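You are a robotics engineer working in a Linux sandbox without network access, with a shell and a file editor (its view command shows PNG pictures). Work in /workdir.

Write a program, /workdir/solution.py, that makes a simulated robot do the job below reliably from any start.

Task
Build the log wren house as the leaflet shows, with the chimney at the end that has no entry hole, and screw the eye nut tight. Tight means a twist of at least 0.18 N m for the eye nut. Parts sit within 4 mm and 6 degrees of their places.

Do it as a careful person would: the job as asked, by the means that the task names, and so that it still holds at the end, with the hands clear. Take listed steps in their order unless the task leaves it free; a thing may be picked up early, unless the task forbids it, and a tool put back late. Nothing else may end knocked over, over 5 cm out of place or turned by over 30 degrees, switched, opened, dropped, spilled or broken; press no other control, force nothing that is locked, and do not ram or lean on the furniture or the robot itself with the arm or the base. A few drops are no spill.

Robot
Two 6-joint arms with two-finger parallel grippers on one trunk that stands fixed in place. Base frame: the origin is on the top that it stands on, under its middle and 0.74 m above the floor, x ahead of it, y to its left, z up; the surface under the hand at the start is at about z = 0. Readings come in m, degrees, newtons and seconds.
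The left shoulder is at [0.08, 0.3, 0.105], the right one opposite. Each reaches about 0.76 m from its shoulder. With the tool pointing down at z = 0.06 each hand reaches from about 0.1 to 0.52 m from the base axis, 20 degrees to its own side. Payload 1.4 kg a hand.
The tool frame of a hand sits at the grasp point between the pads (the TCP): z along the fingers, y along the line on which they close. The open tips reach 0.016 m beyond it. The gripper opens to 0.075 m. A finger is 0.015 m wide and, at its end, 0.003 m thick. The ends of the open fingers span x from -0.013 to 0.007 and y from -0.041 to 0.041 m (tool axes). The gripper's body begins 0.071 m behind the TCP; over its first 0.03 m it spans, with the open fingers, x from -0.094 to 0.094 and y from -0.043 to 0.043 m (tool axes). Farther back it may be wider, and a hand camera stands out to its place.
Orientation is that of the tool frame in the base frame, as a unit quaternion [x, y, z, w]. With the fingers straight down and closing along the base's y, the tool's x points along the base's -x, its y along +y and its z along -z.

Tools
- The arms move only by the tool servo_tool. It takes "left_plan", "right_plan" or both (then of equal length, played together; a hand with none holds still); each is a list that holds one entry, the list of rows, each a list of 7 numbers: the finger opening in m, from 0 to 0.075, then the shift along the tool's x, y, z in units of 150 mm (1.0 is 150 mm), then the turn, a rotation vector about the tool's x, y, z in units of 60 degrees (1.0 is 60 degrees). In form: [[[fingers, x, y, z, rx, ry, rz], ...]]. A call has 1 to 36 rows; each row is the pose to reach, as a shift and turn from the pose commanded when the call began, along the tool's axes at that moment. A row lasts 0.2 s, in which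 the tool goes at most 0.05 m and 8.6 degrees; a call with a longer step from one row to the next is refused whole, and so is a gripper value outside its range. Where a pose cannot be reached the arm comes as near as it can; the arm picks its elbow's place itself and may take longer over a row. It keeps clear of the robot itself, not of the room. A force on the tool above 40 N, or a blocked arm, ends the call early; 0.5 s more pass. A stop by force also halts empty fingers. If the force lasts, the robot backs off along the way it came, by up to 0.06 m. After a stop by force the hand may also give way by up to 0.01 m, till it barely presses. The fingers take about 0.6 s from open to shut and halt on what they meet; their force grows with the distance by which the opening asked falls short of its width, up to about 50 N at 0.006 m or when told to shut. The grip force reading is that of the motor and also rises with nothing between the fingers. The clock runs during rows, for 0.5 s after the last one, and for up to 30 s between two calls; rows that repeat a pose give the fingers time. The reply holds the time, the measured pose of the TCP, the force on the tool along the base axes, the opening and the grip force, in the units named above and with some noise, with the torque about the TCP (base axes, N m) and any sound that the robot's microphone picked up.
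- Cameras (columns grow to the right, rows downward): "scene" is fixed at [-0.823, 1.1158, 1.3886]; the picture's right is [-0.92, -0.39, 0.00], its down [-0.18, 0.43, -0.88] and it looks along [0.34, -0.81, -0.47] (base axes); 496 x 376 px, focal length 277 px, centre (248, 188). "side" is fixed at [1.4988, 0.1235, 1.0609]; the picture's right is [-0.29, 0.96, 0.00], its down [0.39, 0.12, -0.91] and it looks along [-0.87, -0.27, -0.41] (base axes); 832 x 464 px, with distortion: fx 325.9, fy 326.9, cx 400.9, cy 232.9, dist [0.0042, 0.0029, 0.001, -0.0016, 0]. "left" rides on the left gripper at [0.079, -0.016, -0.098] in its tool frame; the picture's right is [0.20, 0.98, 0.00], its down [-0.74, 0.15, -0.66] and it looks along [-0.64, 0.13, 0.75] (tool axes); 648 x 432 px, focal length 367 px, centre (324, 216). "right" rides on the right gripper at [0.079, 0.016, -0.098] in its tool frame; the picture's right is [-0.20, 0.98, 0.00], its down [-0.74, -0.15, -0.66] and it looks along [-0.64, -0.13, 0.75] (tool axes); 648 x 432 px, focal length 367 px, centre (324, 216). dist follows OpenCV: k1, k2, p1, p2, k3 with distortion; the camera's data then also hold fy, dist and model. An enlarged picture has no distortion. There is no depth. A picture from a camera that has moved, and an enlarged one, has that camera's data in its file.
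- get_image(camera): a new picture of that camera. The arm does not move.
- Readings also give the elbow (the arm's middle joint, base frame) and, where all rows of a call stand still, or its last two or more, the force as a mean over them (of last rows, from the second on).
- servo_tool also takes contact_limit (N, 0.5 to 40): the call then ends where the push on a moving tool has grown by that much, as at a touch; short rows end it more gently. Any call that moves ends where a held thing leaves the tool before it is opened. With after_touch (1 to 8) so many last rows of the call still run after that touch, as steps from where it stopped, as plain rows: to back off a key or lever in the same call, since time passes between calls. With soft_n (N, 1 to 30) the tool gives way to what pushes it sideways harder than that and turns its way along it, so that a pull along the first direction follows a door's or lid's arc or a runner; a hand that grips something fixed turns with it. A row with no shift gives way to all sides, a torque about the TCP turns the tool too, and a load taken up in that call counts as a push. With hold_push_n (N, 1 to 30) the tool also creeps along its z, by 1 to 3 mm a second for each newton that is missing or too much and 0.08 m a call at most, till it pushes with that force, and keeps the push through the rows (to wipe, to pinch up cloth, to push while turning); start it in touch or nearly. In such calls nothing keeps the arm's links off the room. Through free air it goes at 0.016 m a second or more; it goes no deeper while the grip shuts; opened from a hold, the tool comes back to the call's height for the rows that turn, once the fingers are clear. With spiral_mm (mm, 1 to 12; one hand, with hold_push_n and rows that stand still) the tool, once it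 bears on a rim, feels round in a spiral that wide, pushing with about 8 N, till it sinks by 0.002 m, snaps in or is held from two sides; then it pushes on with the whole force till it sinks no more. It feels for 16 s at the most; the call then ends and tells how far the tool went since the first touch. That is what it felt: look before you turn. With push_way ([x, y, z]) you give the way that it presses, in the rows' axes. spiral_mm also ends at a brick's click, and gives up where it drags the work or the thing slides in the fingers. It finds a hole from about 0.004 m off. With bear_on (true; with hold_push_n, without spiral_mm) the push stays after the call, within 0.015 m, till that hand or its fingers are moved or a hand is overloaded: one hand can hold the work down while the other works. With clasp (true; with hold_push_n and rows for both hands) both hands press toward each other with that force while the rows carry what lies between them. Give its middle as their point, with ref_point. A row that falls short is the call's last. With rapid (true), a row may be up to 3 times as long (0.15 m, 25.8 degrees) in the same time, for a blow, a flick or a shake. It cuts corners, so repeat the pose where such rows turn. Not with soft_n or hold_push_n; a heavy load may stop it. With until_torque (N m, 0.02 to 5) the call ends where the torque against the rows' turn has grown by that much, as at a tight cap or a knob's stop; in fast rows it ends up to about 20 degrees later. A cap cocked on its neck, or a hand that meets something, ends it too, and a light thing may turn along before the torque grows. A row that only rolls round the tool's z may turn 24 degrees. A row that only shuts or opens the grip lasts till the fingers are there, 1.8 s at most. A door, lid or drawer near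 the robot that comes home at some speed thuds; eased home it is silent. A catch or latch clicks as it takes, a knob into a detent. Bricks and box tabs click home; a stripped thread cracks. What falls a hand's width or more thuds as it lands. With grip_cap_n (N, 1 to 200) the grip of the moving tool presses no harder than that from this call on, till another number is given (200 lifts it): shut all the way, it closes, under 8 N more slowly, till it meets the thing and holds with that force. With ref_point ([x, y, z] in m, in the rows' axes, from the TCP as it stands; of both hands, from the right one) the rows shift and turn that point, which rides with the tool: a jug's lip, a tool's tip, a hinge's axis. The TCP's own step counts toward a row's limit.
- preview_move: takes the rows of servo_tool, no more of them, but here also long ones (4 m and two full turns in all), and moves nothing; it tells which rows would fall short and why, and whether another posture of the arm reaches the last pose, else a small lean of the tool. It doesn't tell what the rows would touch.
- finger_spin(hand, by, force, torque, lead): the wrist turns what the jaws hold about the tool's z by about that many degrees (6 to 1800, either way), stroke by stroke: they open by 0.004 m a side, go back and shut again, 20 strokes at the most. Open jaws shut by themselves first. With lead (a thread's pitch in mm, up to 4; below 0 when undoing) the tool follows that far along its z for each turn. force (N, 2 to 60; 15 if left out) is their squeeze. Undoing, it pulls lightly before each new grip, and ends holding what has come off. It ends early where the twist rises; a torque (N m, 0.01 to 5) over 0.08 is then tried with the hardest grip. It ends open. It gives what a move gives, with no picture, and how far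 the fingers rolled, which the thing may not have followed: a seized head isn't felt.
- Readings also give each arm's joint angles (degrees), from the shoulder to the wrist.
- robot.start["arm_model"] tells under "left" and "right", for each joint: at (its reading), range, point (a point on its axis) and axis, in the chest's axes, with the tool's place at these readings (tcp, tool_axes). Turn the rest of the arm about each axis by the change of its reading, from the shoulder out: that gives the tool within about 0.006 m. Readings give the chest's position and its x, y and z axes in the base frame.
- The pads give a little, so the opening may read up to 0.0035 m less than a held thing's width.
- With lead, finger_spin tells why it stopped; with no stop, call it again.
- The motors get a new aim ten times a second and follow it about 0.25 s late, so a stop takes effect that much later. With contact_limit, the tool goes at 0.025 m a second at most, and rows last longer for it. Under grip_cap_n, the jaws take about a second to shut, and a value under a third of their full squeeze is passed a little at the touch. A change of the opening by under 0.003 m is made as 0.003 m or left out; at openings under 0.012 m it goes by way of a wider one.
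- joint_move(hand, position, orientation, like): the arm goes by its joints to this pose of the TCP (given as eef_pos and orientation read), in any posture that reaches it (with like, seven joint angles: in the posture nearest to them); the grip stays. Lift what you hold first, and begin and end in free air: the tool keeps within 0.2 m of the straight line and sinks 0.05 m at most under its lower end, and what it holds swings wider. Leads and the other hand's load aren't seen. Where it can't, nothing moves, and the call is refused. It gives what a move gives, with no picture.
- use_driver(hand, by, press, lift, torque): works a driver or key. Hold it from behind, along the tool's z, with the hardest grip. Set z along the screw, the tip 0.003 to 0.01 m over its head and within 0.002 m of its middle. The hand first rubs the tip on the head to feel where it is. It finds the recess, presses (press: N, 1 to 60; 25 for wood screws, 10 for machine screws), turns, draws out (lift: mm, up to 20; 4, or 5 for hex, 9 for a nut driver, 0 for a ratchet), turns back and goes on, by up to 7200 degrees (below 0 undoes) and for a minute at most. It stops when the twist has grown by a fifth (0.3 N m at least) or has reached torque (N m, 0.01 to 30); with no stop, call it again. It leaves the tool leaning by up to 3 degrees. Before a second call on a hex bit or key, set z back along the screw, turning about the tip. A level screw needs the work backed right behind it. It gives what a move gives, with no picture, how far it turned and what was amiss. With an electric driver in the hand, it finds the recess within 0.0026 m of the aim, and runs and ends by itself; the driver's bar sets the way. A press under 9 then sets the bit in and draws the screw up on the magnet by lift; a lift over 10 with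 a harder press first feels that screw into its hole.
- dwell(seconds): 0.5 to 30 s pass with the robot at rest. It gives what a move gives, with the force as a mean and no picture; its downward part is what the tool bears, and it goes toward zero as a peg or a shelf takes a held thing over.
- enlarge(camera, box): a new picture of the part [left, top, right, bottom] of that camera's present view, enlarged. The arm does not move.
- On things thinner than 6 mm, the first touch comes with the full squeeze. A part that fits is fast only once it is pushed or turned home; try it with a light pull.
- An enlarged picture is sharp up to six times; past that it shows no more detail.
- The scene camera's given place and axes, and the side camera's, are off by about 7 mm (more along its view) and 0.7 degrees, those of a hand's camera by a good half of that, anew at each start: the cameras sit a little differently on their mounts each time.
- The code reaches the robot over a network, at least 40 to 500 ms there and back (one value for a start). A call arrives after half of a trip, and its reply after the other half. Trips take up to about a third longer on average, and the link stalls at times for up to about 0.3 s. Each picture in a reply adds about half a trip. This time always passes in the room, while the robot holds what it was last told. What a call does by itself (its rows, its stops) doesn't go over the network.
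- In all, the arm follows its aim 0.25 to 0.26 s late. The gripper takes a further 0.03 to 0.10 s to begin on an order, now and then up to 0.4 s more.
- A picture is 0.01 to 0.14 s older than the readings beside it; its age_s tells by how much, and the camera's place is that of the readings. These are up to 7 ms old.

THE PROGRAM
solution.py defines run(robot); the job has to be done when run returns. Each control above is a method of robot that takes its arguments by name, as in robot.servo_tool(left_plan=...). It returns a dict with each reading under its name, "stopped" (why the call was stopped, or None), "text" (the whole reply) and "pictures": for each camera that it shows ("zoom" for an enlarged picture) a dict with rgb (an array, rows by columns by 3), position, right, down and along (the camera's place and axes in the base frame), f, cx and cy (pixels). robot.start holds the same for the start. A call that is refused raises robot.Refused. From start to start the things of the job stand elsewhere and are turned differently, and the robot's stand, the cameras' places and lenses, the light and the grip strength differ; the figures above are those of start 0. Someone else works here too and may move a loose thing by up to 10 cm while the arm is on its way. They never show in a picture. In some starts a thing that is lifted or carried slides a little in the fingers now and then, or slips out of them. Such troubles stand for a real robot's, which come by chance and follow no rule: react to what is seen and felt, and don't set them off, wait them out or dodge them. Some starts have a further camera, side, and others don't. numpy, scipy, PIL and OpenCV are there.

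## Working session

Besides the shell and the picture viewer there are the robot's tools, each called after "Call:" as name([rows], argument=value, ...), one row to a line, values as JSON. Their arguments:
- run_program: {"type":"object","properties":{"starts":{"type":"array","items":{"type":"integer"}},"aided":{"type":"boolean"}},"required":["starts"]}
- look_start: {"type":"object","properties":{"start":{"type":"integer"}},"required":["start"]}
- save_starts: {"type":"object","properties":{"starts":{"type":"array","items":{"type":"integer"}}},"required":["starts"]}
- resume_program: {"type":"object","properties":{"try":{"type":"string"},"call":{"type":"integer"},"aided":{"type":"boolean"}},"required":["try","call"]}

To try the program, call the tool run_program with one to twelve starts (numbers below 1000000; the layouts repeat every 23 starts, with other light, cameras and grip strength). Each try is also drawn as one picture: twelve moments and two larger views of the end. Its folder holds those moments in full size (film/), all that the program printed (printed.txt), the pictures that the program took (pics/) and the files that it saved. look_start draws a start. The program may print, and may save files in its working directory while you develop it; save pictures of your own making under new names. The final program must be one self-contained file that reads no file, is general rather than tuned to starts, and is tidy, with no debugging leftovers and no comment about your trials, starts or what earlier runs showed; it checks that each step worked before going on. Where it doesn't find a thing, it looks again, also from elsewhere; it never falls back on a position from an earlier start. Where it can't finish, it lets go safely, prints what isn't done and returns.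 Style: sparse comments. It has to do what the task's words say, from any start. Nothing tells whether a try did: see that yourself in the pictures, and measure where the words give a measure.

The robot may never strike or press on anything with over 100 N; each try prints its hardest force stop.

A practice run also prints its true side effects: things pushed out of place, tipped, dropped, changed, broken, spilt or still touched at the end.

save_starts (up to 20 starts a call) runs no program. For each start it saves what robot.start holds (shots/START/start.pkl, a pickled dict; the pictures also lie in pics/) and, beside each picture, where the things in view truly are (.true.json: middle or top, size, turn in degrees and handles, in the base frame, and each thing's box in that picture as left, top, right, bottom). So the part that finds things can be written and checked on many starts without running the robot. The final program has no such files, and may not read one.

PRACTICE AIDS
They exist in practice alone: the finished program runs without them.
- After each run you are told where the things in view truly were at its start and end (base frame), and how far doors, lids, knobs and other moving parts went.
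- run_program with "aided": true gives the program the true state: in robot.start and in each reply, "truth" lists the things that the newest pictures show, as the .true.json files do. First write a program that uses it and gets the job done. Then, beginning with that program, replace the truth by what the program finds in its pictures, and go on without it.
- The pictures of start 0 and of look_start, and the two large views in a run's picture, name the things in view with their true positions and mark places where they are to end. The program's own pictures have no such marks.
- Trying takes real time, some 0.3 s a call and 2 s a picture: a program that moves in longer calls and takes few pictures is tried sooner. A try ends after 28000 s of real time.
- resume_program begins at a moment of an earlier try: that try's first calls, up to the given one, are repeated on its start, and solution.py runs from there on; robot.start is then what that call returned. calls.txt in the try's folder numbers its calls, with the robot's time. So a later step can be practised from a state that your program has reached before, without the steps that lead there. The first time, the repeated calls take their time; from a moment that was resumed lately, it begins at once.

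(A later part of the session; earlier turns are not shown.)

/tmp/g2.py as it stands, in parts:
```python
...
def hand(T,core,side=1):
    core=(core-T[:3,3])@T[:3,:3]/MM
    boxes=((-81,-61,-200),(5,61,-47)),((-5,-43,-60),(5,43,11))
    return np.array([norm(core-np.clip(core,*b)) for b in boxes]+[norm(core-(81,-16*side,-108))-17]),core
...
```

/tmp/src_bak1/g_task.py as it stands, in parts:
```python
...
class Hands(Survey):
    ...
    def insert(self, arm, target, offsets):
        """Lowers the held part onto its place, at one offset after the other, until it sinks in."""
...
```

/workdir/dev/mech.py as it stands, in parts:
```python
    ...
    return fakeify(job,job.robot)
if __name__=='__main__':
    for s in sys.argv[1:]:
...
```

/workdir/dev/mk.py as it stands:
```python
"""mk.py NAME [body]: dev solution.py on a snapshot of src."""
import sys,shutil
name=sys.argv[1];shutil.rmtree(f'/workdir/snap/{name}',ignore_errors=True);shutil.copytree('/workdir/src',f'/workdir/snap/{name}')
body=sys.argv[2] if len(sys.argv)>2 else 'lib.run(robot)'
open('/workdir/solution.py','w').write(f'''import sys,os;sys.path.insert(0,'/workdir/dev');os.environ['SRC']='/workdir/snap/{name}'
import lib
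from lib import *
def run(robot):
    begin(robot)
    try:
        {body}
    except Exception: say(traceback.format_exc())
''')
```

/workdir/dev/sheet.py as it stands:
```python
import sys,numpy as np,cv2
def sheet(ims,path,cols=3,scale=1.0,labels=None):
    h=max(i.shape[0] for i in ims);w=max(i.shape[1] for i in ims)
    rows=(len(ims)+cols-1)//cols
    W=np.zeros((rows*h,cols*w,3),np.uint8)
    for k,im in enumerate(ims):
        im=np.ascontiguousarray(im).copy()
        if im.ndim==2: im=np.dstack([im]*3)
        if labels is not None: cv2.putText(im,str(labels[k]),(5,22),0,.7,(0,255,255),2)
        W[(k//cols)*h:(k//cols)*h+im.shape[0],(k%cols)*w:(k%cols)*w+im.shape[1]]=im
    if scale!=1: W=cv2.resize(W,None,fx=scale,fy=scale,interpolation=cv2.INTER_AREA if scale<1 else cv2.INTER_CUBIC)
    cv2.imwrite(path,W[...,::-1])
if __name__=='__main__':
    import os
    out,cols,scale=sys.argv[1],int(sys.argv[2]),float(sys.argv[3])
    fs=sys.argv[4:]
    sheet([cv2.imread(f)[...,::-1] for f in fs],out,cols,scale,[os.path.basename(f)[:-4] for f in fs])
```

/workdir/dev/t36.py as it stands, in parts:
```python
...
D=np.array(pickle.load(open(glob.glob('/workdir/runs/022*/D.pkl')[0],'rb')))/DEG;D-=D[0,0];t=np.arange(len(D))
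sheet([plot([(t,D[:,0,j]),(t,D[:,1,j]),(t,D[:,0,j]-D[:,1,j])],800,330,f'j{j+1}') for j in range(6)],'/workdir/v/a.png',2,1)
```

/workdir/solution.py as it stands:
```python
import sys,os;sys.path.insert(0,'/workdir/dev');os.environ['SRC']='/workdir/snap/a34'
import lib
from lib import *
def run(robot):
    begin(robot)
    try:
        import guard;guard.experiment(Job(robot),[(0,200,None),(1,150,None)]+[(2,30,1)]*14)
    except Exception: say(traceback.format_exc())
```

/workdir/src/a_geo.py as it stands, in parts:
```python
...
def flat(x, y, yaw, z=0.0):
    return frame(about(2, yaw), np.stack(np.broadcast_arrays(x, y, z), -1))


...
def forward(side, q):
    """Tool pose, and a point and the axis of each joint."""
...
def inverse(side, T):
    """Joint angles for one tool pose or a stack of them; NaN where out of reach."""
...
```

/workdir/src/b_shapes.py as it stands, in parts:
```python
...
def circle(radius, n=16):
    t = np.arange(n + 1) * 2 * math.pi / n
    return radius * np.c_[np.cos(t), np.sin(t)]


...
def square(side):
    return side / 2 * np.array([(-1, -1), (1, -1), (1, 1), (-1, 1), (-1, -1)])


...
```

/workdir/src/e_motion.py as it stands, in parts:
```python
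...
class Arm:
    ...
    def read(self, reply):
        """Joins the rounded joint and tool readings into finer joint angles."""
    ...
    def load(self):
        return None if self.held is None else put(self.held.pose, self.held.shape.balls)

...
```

View /workdir/start0/pics/000_side.png

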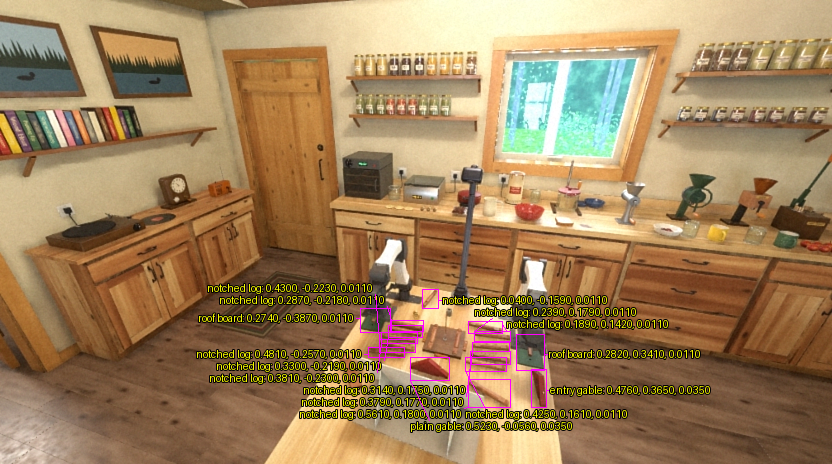

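```bash
cd /workdir; cat > /tmp/g3.py <<'E'
import sys;sys.path.insert(0,'/workdir/dev')
from lib import *
D=pickle.load(open('/tmp/guardD.pkl','rb'))
exec(open('/tmp/g2.py').read().split('zs=')[0].split("'rb'))")[1])
zs=np.arange(0,.6,.005);axis=np.c_[0*zs,0*zs,zs]
for d in D:
    if 'body' in d[1]:
        g,c=hand(d[2],axis)
        q=inverse(1,d[2]);T,p,a=forward(1,q)
        i,j=np.unravel_index(g.argmin(),g.shape)
        if g.min()>60: print(d[0],int(g.min()),i,int(zs[j]*1e3),'q',(q/DEG).round(),'tcp',(T[:3,3]*1e3).round(),'el',(p[2]*1e3).round(),'wr',(p[3]*1e3).round(),(p[4]*1e3).round(),'z',T[:3,2])
E
python /tmp/g3.py; grep -h "TEXT" runs/033*/log.txt | cut -c1-220 | sort | uniq | head -30
```

```text
0 99 0 185 q [-90.  50.  68.  71.  29.  58.] tcp [ 176. -112.   20.] el [ 61.  78. 275.] wr [  62. -167.  215.] [  62. -155.  142.] z [ 0.49  0.14 -0.86]
0 99 1 25 q [-57. -24. 161.  -1. -28.   9.] tcp [133.  53.  16.] el [ 13. 372. 347.] wr [128. 196. 208.] [156. 153. 154.] z [-0.07 -0.77 -0.64]
0 133 0 235 q [-75.  35.  79.  50. -16. -94.] tcp [  97. -190.   63.] el [103. 134. 321.] wr [ 166. -106.  275.] [ 171. -126.  204.] z [-0.2  -0.33 -0.92]
0 62 0 175 q [-83.  -4. 139.  58.   9.  85.] tcp [146. 151.  11.] el [ 60. 298. 368.] wr [ 85.  85. 235.] [ 83. 102. 163.] z [ 0.12  0.25 -0.96]
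1 161 0 200 q [-81.  47.  64.  49.  -4.  59.] tcp [ 169. -213.   18.] el [ 94.  90. 285.] wr [ 135. -157.  254.] [ 139. -182.  184.] z [-0.02 -0.35 -0.94]
1 172 0 90 q [-73.  46.  92.  -7. -32. -91.] tcp [ 107. -275.   24.] el [122. 101. 290.] wr [183. -99. 149.] [ 200. -152.  100.] z [-0.31 -0.77 -0.56]
1 84 0 205 q [-84.  26.  91.  24.  14. -93.] tcp [ 114. -234.   91.] el [ 74. 164. 342.] wr [100. -80. 282.] [ 104. -126.  225.] z [ 0.31 -0.57 -0.76]
1 123 2 115 q [-77.  41.  67.  49. -10.   1.] tcp [ 140. -189.   47.] el [102. 111. 304.] wr [ 158. -134.  283.] [ 164. -162.  215.] z [-0.1  -0.4  -0.91]
1 94 2 125 q [-77.  26.  99.   4. -21. -42.] tcp [  89. -224.   87.] el [ 89. 169. 343.] wr [141. -60. 251.] [ 153. -116.  204.] z [-0.19 -0.78 -0.59]
1 144 0 150 q [-80.  42.  79.  24.   9.  38.] tcp [ 204. -226.   15.] el [ 94. 106. 301.] wr [ 135. -132.  227.] [ 142. -173.  166.] z [ 0.25 -0.53 -0.81]
1 108 0 180 q [-78.  29.  97.  19. -18.  14.] tcp [ 120. -178.   18.] el [ 91. 153. 335.] wr [140. -73. 236.] [ 149. -114.  175.] z [-0.19 -0.59 -0.78]
1 158 2 115 q [-73.  41.  87.  12. -23. -66.] tcp [ 119. -249.   28.] el [116. 116. 305.] wr [ 183. -104.  202.] [ 196. -149.  145.] z [-0.21 -0.68 -0.71]
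1 181 0 245 q [-74.  38.  76.  25. -39.  51.] tcp [ 138. -258.   78.] el [110. 123. 312.] wr [ 178. -116.  266.] [ 191. -162.  210.] z [-0.46 -0.66 -0.59]
1 178 2 110 q [-67.  60.  62.  30. -54. -50.] tcp [ 122. -250.   23.] el [155.  72. 239.] wr [ 248. -150.  162.] [ 262. -183.   97.] z [-0.64 -0.57 -0.51]
1 173 2 100 q [-69.  54.  69.  20. -43. -50.] tcp [ 128. -266.   23.] el [143.  82. 260.] wr [ 228. -141.  177.] [ 244. -183.  118.] z [-0.48 -0.66 -0.58]
1 171 2 85 q [-72.  47.  88.  -5. -31. -67.] tcp [ 122. -278.   15.] el [126.  97. 284.] wr [ 193. -108.  153.] [ 211. -162.  106.] z [-0.28 -0.79 -0.55]
1 106 2 175 q [-76.  48.  56.  59. -35. -25.] tcp [  73. -203.   84.] el [113.  92. 283.] wr [ 175. -153.  285.] [ 180. -175.  215.] z [-0.5  -0.39 -0.78]
1 164 2 75 q [-72.  48.  72.  18. -31. -28.] tcp [ 139. -268.   25.] el [128.  93. 280.] wr [ 204. -136.  206.] [ 219. -182.  151.] z [-0.31 -0.7  -0.65]
1 142 0 185 q [-75.  32.  98.  12. -41.  44.] tcp [ 105. -203.   27.] el [101. 146. 329.] wr [159. -73. 219.] [ 171. -117.  161.] z [-0.51 -0.62 -0.59]
[309 524s]   TEXT left hand out of reach, approached as far as the arm can: row 4 (row 4: the arm would meet the robot's body; short by 0.008 m and 0.0 degrees)
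[318 536s]   TEXT left hand out of reach, approached as far as the arm can: row 5 (row 5: the arm would meet the robot's body; short by 0.006 m and 0.0 degrees)
[319 536s]   TEXT left hand out of reach, approached as far as the arm can: row 1 (row 1: the arm would meet the robot's body; short by 0.003 m and 1.0 degrees)
[328 548s]   TEXT left hand out of reach, approached as far as the arm can: row 5 (row 5: the arm would meet the robot's body; short by 0.007 m and 0.0 degrees)
[337 560s]   TEXT left hand out of reach, approached as far as the arm can: row 5 (row 5: the arm would meet the robot's body; short by 0.003 m and 0.0 degrees)
[338 560s]   TEXT left hand out of reach, approached as far as the arm can: row 2 (row 2: the arm would meet the robot's body; short by 0.005 m and 0.0 degrees)
[347 572s]   TEXT left hand out of reach, approached as far as the arm can: row 4 (row 4: the arm would meet the robot's body; short by 0.005 m and 0.0 degrees)
[356 582s]   TEXT left hand out of reach, approached as far as the arm can: row 1 (row 1: the arm would meet the other arm; short by 0.005 m and 1.0 degrees)
[367 597s]   TEXT left hand out of reach, approached as far as the arm can: row 4 (row 4: the arm would meet the robot's body; short by 0.004 m and 0.0 degrees)
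[369 628s]   TEXT right hand out of reach, approached as far as the arm can: row 4 (row 4: the arm would meet the other arm; short by 0.009 m and 0.0 degrees)
[370 629s]   TEXT left hand out of reach, approached as far as the arm can: row 3 (row 3: the arm would meet the other arm; short by 0.009 m and 0.0 degrees)
[371 630s]   TEXT left hand out of reach, approached as far as the arm can: row 1 (row 1: the arm would meet the other arm; short by 0.004 m and 0.0 degrees)
[372 631s]   TEXT left hand out of reach, approached as far as the arm can: row 1 (row 1: the arm would meet the other arm; short by 0.004 m and 0.0 degrees)
[373 632s]   TEXT left hand out of reach, approached as far as the arm can: row 1 (row 1: the arm would meet the other arm; short by 0.004 m and 0.0 degrees)
[374 632s]   TEXT left hand out of reach, approached as far as the arm can: row 1 (row 1: the arm would meet the other arm; short by 0.004 m and 0.0 degrees)
[375 633s]   TEXT left hand out of reach, approached as far as the arm can: row 1 (row 1: the arm would meet the other arm; short by 0.005 m and 0.0 degrees)
[376 634s]   TEXT left hand out of reach, approached as far as the arm can: row 1 (row 1: the arm would meet the other arm; short by 0.005 m and 0.0 degrees)
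[377 635s]   TEXT left hand out of reach, approached as far as the arm can: row 1 (row 1: the arm would meet the other arm; short by 0.004 m and 0.0 degrees)
[378 636s]   TEXT left hand out of reach, approached as far as the arm can: row 1 (row 1: the arm would meet the other arm; short by 0.005 m and 0.0 degrees)
[379 636s]   TEXT left hand out of reach, approached as far as the arm can: row 1 (row 1: the arm would meet the other arm; short by 0.005 m and 0.0 degrees)
[380 637s]   TEXT left hand out of reach, approached as far as the arm can: row 1 (row 1: the arm would meet the other arm; short by 0.004 m and 0.0 degrees)
[503 1032s]   TEXT right hand out of reach, approached as far as the arm can: row 2 (row 2: the arm would meet the robot's body; short by 0.003 m and 0.0 degrees)
```

```bash
cd /workdir; for s in 24 26 28; do ls runs/033_start$s | grep ck | tr '\n' ' '; echo; grep -E "SETBACK|PLAN|DETOUR" runs/033_start$s/log.txt | cut -c1-200 | tail -22; done; head -c 600 runs/033_start28/calls.txt; cat dev/plot.py | head -30
```

```text
ck103.pkl ck129.pkl ck155.pkl ck181.pkl ck216.pkl ck236.pkl ck260.pkl ck286.pkl ck312.pkl ck338.pkl ck362.pkl ck52.pkl ck76.pkl 
[103 200s] PLAN 2 log [ 0.15 -0.12  0.01] right [11.  0.  7.] lean 0.00 roll 0.00 [334.37 -31.22  39.56] [41.03 30.93 82.8  65.67  1.19 44.98]
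[129 240s] PLAN 3 log [0.38 0.21 0.01] left [11.  0.  7.] lean 0.00 roll 0.00 [333.66  79.08  39.55] [-36.05  23.    94.09  60.52  -0.98 -38.99]
[155 282s] PLAN 4 log [ 0.33 -0.16  0.01] right [11.  0.  7.] lean 0.00 roll 0.00 [278.65  23.78  51.04] [ 58.49  32.86  76.93  69.55   1.15 -26.86]
[181 322s] PLAN 5 log [0.27 0.21 0.01] left [11.  0.  7.] lean 0.00 roll 0.00 [389.17  24.31  51.03] [-43.59  39.99  64.8   72.62  -0.92  44.14]
[216 378s] DETOUR 6 nut [0.19 0.01 0.01] left [0.   9.69 7.15] lean 69.00 roll 0.00 [ 184.18 -202.47   12.5 ] [-77.44  32.88  87.93  21.64   0.85  -5.72]
[236 414s] PLAN 6 log [0.43 0.22 0.01] left [11.  0.  7.] lean 0.00 roll 0.00 [334.17  78.56  62.51] [-36.07  22.19  89.91  65.51  -0.97 -39.22]
[260 454s] PLAN 7 log [ 0.38 -0.16  0.01] right [-11.   0.   7.] lean 0.00 roll 0.00 [334.32 -31.21  62.53] [41.12 30.31 78.47 70.67  1.12 44.81]
[286 494s] PLAN 8 log [0.48 0.24 0.01] left [11.  0.  7.] lean 0.00 roll 0.00 [277.88  22.8   74.01] [-55.64  22.12  86.98  68.22  -1.05  32.07]
[312 534s] PLAN 9 log [ 0.43 -0.2   0.01] right [-13.45   0.     6.92] lean 20.00 roll 0.00 [388.22  24.95  73.99] [ 41.94  34.06  69.24  62.18  15.95 -41.78]
[338 577s] PLAN 10 log [ 0.48 -0.21  0.01] right [12.23 -0.    7.07] lean 10.00 roll 0.00 [333.4  -30.66  85.49] [44.22 22.27 83.99 65.85 -5.86 48.56]
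[362 610s] PLAN 11 log [0.15 0.24 0.01] right [-14.63   0.     6.56] lean 30.00 roll 0.00 [333.19  79.3   85.48] [ 60.67  31.67  71.64  60.07 -24.83  62.1 ]
[369 628s] SETBACK the arm fell short
[370 629s] SETBACK the arm fell short
[371 630s] SETBACK the arm fell short
[372 631s] SETBACK the arm fell short
[373 632s] SETBACK the arm fell short
[374 632s] SETBACK the arm fell short
[375 633s] SETBACK the arm fell short
[376 634s] SETBACK the arm fell short
[377 635s] SETBACK the arm fell short
[378 636s] SETBACK the arm fell short
[379 636s] SETBACK the arm fell short
ck111.pkl ck146.pkl ck172.pkl ck198.pkl ck224.pkl ck261.pkl ck288.pkl ck314.pkl ck338.pkl ck360.pkl ck386.pkl ck409.pkl ck437.pkl ck480.pkl ck505.pkl ck532.pkl ck58.pkl ck84.pkl 
[288 549s] PLAN 8 log [ 0.39 -0.11  0.01] right [-12.23   0.     7.07] lean 10.00 roll 0.00 [279.09  75.11  74.  ] [ 60.31  34.25  68.49  66.54   6.3  -29.13]
[314 598s] PLAN 9 log [ 0.43 -0.12  0.01] right [-13.45   0.     6.92] lean 20.00 roll 0.00 [389.05  75.41  74.  ] [ 46.78  43.7   53.3   65.98  14.76 -41.32]
[338 636s] PLAN 10 log [ 0.48 -0.16  0.01] right [-12.23   0.     7.07] lean 10.00 roll 0.00 [333.71  20.41  85.48] [49.65 31.35 70.49 69.84 -6.26 48.83]
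[360 671s] PLAN 11 log [ 0.22 -0.19  0.01] right [-8.67  0.    6.24] lean 20.00 roll 0.00 [334.61 130.56  85.48] [  67.2    43.98   56.54   69.52  -17.11 -114.05]
[386 725s] PLAN 12 plain [ 0.46  0.09 -0.  ] right [ 3.2  -0.   56.31] lean 35.00 roll 0.00 [389.88  75.37  85.47] [ 43.8   34.1   58.76  58.74  25.43 -39.97]
[409 764s] PLAN 13 entry [ 0.49  0.45 -0.  ] left [-0.72  0.   57.03] lean 14.00 roll 0.00 [280.22  75.88  85.49] [-46.46   5.57  93.23  68.86 -11.59  44.93]
[437 820s] PLAN 14 roof [ 0.27  0.43 -0.  ] left [ 1.  0. 23.] lean 0.00 roll 0.00 [335.53 125.04 119.83] [-11.72   8.69  98.8   62.86 -36.07 -11.72]
[446 838s] SETBACK a part slipped out
[455 852s] PLAN 14 roof [ 0.28  0.43 -0.  ] left [-1.  0. 23.] lean 0.00 roll 0.00 [335.53 125.04 119.83] [-11.72   8.69  98.8   62.86 -36.07 -11.72]
[480 893s] PLAN 15 roof [ 0.32 -0.28 -0.  ] right [ 1.  0. 23.] lean 0.00 roll 0.00 [334.47  26.1  119.67] [34.56 17.45 89.2  49.26 29.25 40.53]
[505 934s] PLAN 16 ridge [ 0.55 -0.19 -0.  ] right [-3.94  0.   17.87] lean 42.00 roll 0.00 [335.29  75.11 150.3 ] [ 63.22  28.34  62.81  65.35 -35.74  56.47]
[532 981s] SETBACK no grasp takes the chimney to its place
[532 981s] SETBACK no grasp takes the chimney to its place
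[532 981s] SETBACK no grasp takes the chimney to its place
[532 981s] SETBACK no grasp takes the chimney to its place
[532 981s] SETBACK no grasp takes the chimney to its place
[532 981s] SETBACK no grasp takes the chimney to its place
[532 981s] SETBACK no grasp takes the chimney to its place
[532 981s] SETBACK no grasp takes the chimney to its place
[532 981s] SETBACK no grasp takes the chimney to its place
[532 981s] SETBACK no grasp takes the chimney to its place
[532 981s] SETBACK no grasp takes the chimney to its place
ck129.pkl ck153.pkl ck175.pkl ck197.pkl ck223.pkl ck249.pkl ck276.pkl ck302.pkl ck330.pkl ck358.pkl ck388.pkl ck415.pkl ck442.pkl ck468.pkl ck496.pkl ck52.pkl ck520.pkl ck75.pkl ck99.pkl 
[250 518s] PLAN 8 log [0.37 0.11 0.01] right [-1.45  0.    6.92] lean 20.00 roll 0.00 [280.47 -74.74  74.  ] [ 42.99   3.57 110.19  52.24  16.11 -47.08]
[276 567s] PLAN 9 log [0.32 0.12 0.01] right [-26.23   0.     7.07] lean 10.00 roll 0.00 [390.95 -74.28  73.99] [ 32.52  25.69  81.75  67.18   9.88 -58.83]
[302 618s] SETBACK no grasp takes the nut to its place
[303 623s] PLAN 10 log [0.47 0.11 0.01] left [-26.23   0.     7.07] lean 10.00 roll 0.00 [335.63 -20.01  85.48] [-48.81  31.95  70.06  74.41   5.82 -52.74]
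[330 673s] PLAN 11 log [0.43 0.12 0.01] left [8.67 0.   6.24] lean 20.00 roll 0.00 [ 335.52 -130.08   85.46] [-65.02  45.33  54.74  73.93  16.43 111.88]
[358 741s] PLAN 12 plain [ 0.5  -0.09 -0.  ] right [ 3.94 -0.   55.87] lean 42.00 roll 0.00 [390.71 -75.21  85.47] [ 22.82  14.04  88.91  58.05  39.84 -63.02]
[388 805s] PLAN 13 entry [ 0.61  0.23 -0.  ] left [-3.94  0.   55.87] lean 42.00 roll 0.00 [280.88 -74.84  85.48] [-51.01  12.4   93.17  41.74 -26.34  26.12]
[415 861s] PLAN 14 roof [ 0.3   0.29 -0.  ] left [-1.  0. 23.] lean 0.00 roll 0.00 [335.28 -26.82 119.81] [-32.8   20.95  84.88  55.46 -30.01 -43.9 ]
[442 912s] PLAN 15 roof [ 0.32 -0.45 -0.  ] right [-1.  0. 23.] lean 0.00 roll 0.00 [ 336.62 -125.37  119.91] [11.31 11.07 96.33 65.91 35.99 10.11]
[468 958s] PLAN 16 ridge [ 0.62 -0.39 -0.  ] right [-3.94  0.   17.87] lean 42.00 roll 0.00 [336.16 -74.33 150.37] [ 48.54  -3.27 103.17  48.67 -28.05  36.93]
[496 1015s] PLAN 17 chimney [ 0.2   0.03 -0.  ] right [-0.   -3.94 27.87] lean 42.00 roll 0.00 [395.   -75.26 169.82] [ 41.59   6.84  86.33  53.45 -25.74  30.85]
[520 1062s] SETBACK no grasp takes the nut to its place
[521 1066s] SETBACK no grasp takes the nut to its place
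[521 1066s] SETBACK no grasp takes the nut to its place
[521 1066s] SETBACK no grasp takes the nut to its place
[521 1066s] SETBACK no grasp takes the nut to its place
[521 1066s] SETBACK no grasp takes the nut to its place
[521 1066s] SETBACK no grasp takes the nut to its place
[521 1066s] SETBACK no grasp takes the nut to its place
[521 1066s] SETBACK no grasp takes the nut to its place
[521 1066s] SETBACK no grasp takes the nut to its place
[521 1066s] SETBACK no grasp takes the nut to its place
1 1.1 s joint_move
2 5.2 s servo_tool
3 5.6 s get_image
4 7.0 s joint_move
5 9.6 s servo_tool
6 10.0 s get_image
7 11.3 s joint_move
8 13.8 s servo_tool
9 14.3 s get_image
10 15.6 s joint_move
11 21.5 s servo_tool
12 25.7 s servo_tool
13 26.1 s get_image
14 27.4 s joint_move
15 31.2 s servo_tool
16 31.6 s get_image
17 32.9 s joint_move
18 38.9 s servo_tool
19 42.4 s servo_tool
20 42.9 s get_image
21 44.2 s joint_move
22 47.8 s servo_tool
23 48.2 s get_image
24 49.6 s joint_move
25 52.9 s servo_tool
26 53.4 s get_image
27 54.7 s joint_move
28 58.8 s servo_tool
29 59.3 s get_image
30 60.6 s joinimport numpy as np,cv2
def plot(series,w=520,h=300,title=''):
    im=np.full((h,w,3),255,np.uint8);X=np.concatenate([s[0] for s in series]);Y=np.concatenate([s[1] for s in series])
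    x0,x1,y0,y1=X.min(),X.max()+1e-9,Y.min(),Y.max()+1e-9
    f=lambda x,y:(int(40+(x-x0)/(x1-x0)*(w-50)),int(h-20-(y-y0)/(y1-y0)*(h-40)))
    if y0<0<y1:cv2.line(im,f(x0,0),f(x1,0),(200,200,200))
    for (x,y),c in zip(series,[(0,0,220),(220,0,0),(0,150,0),(150,0,150),(0,150,150),(90,90,90)]*9):
        P=[f(a,b) for a,b in zip(x,y)]
        for a,b in zip(P,P[1:]):cv2.line(im,a,b,c,1,cv2.LINE_AA)
        for a in P:cv2.circle(im,a,2,c,-1)
    for t,p in((f'{y1:.2f}',(0,22)),(f'{y0:.2f}',(0,h-20)),(f'{x0:.2f}',(40,h-4)),(f'{x1:.2f}',(w-50,h-4)),(title,(w//2,12))):cv2.putText(im,t,p,0,.4,(0,0,0),1,cv2.LINE_AA)
    return im
```

```bash
cd /workdir; ls shots; ls shots/1 shots/1/pics; python - <<'E'
import json,glob
f=sorted(glob.glob('/workdir/shots/1/pics/*.true.json'))
for g in f:
    d=json.load(open(g));print(g,type(d),len(d))
print(json.dumps(json.load(open(f[0])))[:1500])
E
```

```text
0
1
10
11
12
13
14
15
16
17
18
19
2
3
4
5
6
7
8
9
shots/1:
pics
start.pkl

shots/1/pics:
000_left.json
000_left.png
000_left.true.json
000_right.json
000_right.png
000_right.true.json
000_scene.json
000_scene.png
000_scene.true.json
000_side.json
000_side.png
000_side.true.json
/workdir/shots/1/pics/000_left.true.json <class 'dict'> 2
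/workdir/shots/1/pics/000_right.true.json <class 'dict'> 2
/workdir/shots/1/pics/000_scene.true.json <class 'dict'> 2
/workdir/shots/1/pics/000_side.true.json <class 'dict'> 2
{"time_s": 0.0, "things": [{"name": "notched log", "centre": [0.155, 0.242, 0.011], "size": [0.16, 0.021, 0.022], "yaw": -105.0, "tilt": 0, "foot_top_z": [0.0, 0.022]}, {"name": "notched log", "centre": [0.271, 0.212, 0.011], "size": [0.16, 0.021, 0.022], "yaw": -100.0, "tilt": 0, "foot_top_z": [0.0, 0.022]}, {"name": "notched log", "centre": [0.322, 0.227, 0.011], "size": [0.16, 0.021, 0.022], "yaw": -90.0, "tilt": 0, "foot_top_z": [0.0, 0.022]}, {"name": "notched log", "centre": [0.376, 0.213, 0.011], "size": [0.16, 0.021, 0.022], "yaw": -86.0, "tilt": 0, "foot_top_z": [0.0, 0.022], "box": [9, 0, 344, 54]}, {"name": "notched log", "centre": [0.149, -0.119, 0.011], "size": [0.16, 0.021, 0.022], "yaw": 66.0, "tilt": 0, "foot_top_z": [0.0, 0.022]}, {"name": "notched log", "centre": [0.43, 0.221, 0.011], "size": [0.16, 0.021, 0.022], "yaw": -91.0, "tilt": 0, "foot_top_z": [0.0, 0.022], "box": [52, 72, 337, 155]}, {"name": "notched log", "centre": [0.485, 0.241, 0.011], "size": [0.16, 0.021, 0.022], "yaw": -101.0, "tilt": 0, "foot_top_z": [0.0, 0.022], "box": [109, 143, 347, 237]}, {"name": "notched log", "centre": [0.267, -0.157, 0.011], "size": [0.16, 0.021, 0.022], "yaw": -107.0, "tilt": 0, "foot_top_z": [0.0, 0.022]}, {"name": "notched log", "centre": [0.479, -0.209, 0.011], "size": [0.16, 0.021, 0.022], "yaw": -82.0, "tilt": 0, "foot_top_z": [0.0, 0.022]}, {"name": "notched log", "centre": [0.329, -0.159, 0.011], "size": [0.16, 0.021, 0.022], "yaw": -91.0, "tilt": 0, "foot_
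```

```bash
cd /workdir; cat > dev/layouts.py <<'E'
from lib import *
import json
def things(s):
    out=[]
    for f in sorted(glob.glob(f'/workdir/shots/{s}/pics/*.true.json')):
        for t in json.load(open(f))['things']:
            if not any(o['name']==t['name'] and o.get('centre')==t.get('centre') for o in out):out.append(t)
    return out
if __name__=='__main__':
    ims=[]
    for s in range(20):
        im=np.full((330,400,3),255,np.uint8);f=lambda p:(int(200-p[1]*360),int(315-p[0]*400))
        T=things(s)
        for t in T:
            if 'centre' not in t or 'size' not in t:continue
            c,z=np.array(t['centre']),np.array(t['size'])
            P=put(flat(c[0],c[1],t.get('yaw',0)*DEG),np.c_[square(1)*z[:2],np.zeros(5)])
            col=(255,0,0) if 'nut' in t['name'] else (0,0,255) if 'chim' in t['name'] else (0,150,0) if 'roof' in t['name'] else (200,0,200) if 'gable' in t['name'] else (200,150,0) if 'ridge' in t['name'] else (90,90,90)
            cv2.polylines(im,[np.array([f(p) for p in P])],True,col,1,cv2.LINE_AA)
        for p in ((0,0),(.06,.3),(.06,-.3)):cv2.circle(im,f(p),12,(0,0,0),1)
        cv2.putText(im,str(s),(5,15),0,.5,(0,0,0));ims.append(im)
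        print(s,len(T),[(t['name'][:6],t['centre'][:2]) for t in T if any(k in t['name'] for k in('nut','chim','base'))])
    cv2.imwrite('/workdir/v/a.png',np.vstack([np.hstack(ims[i:i+5]) for i in range(0,20,5)])[...,::-1])
E
python dev/layouts.py
```

```text
0 16 []
1 16 []
2 16 []
3 16 []
4 16 []
5 16 []
6 16 []
7 16 []
8 16 []
9 16 []
10 16 []
11 16 []
12 16 []
13 16 []
14 16 []
15 16 []
16 16 []
17 16 []
18 16 []
19 16 []
```

View /workdir/v/a.png

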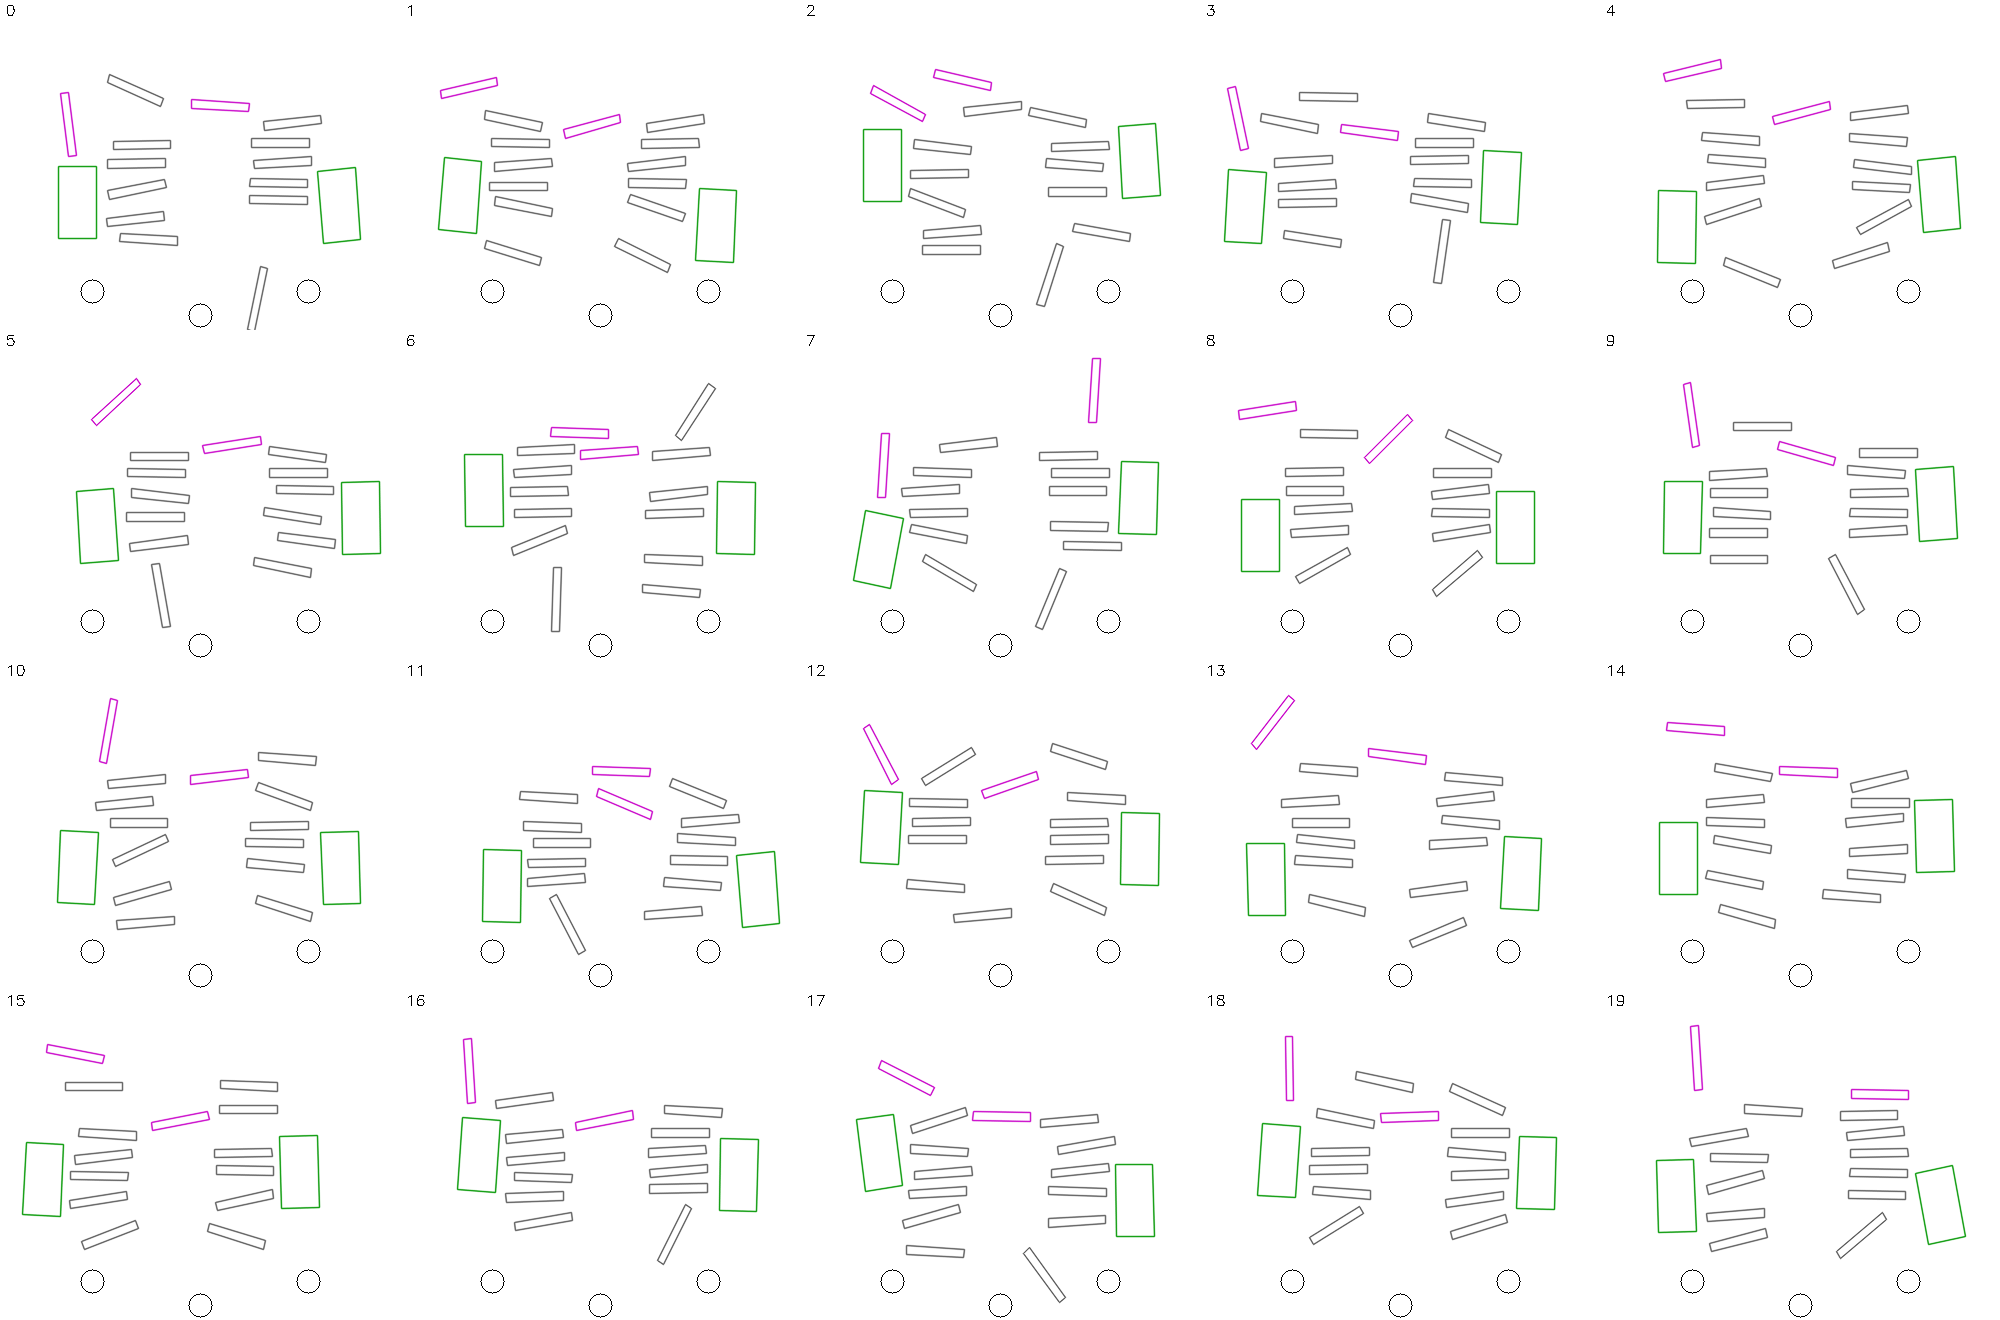

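```bash
cd /workdir; python dev/mk.py s36 "job=Job(robot);job.survey();checkpoint(job)"
```

```text
(no output)
```

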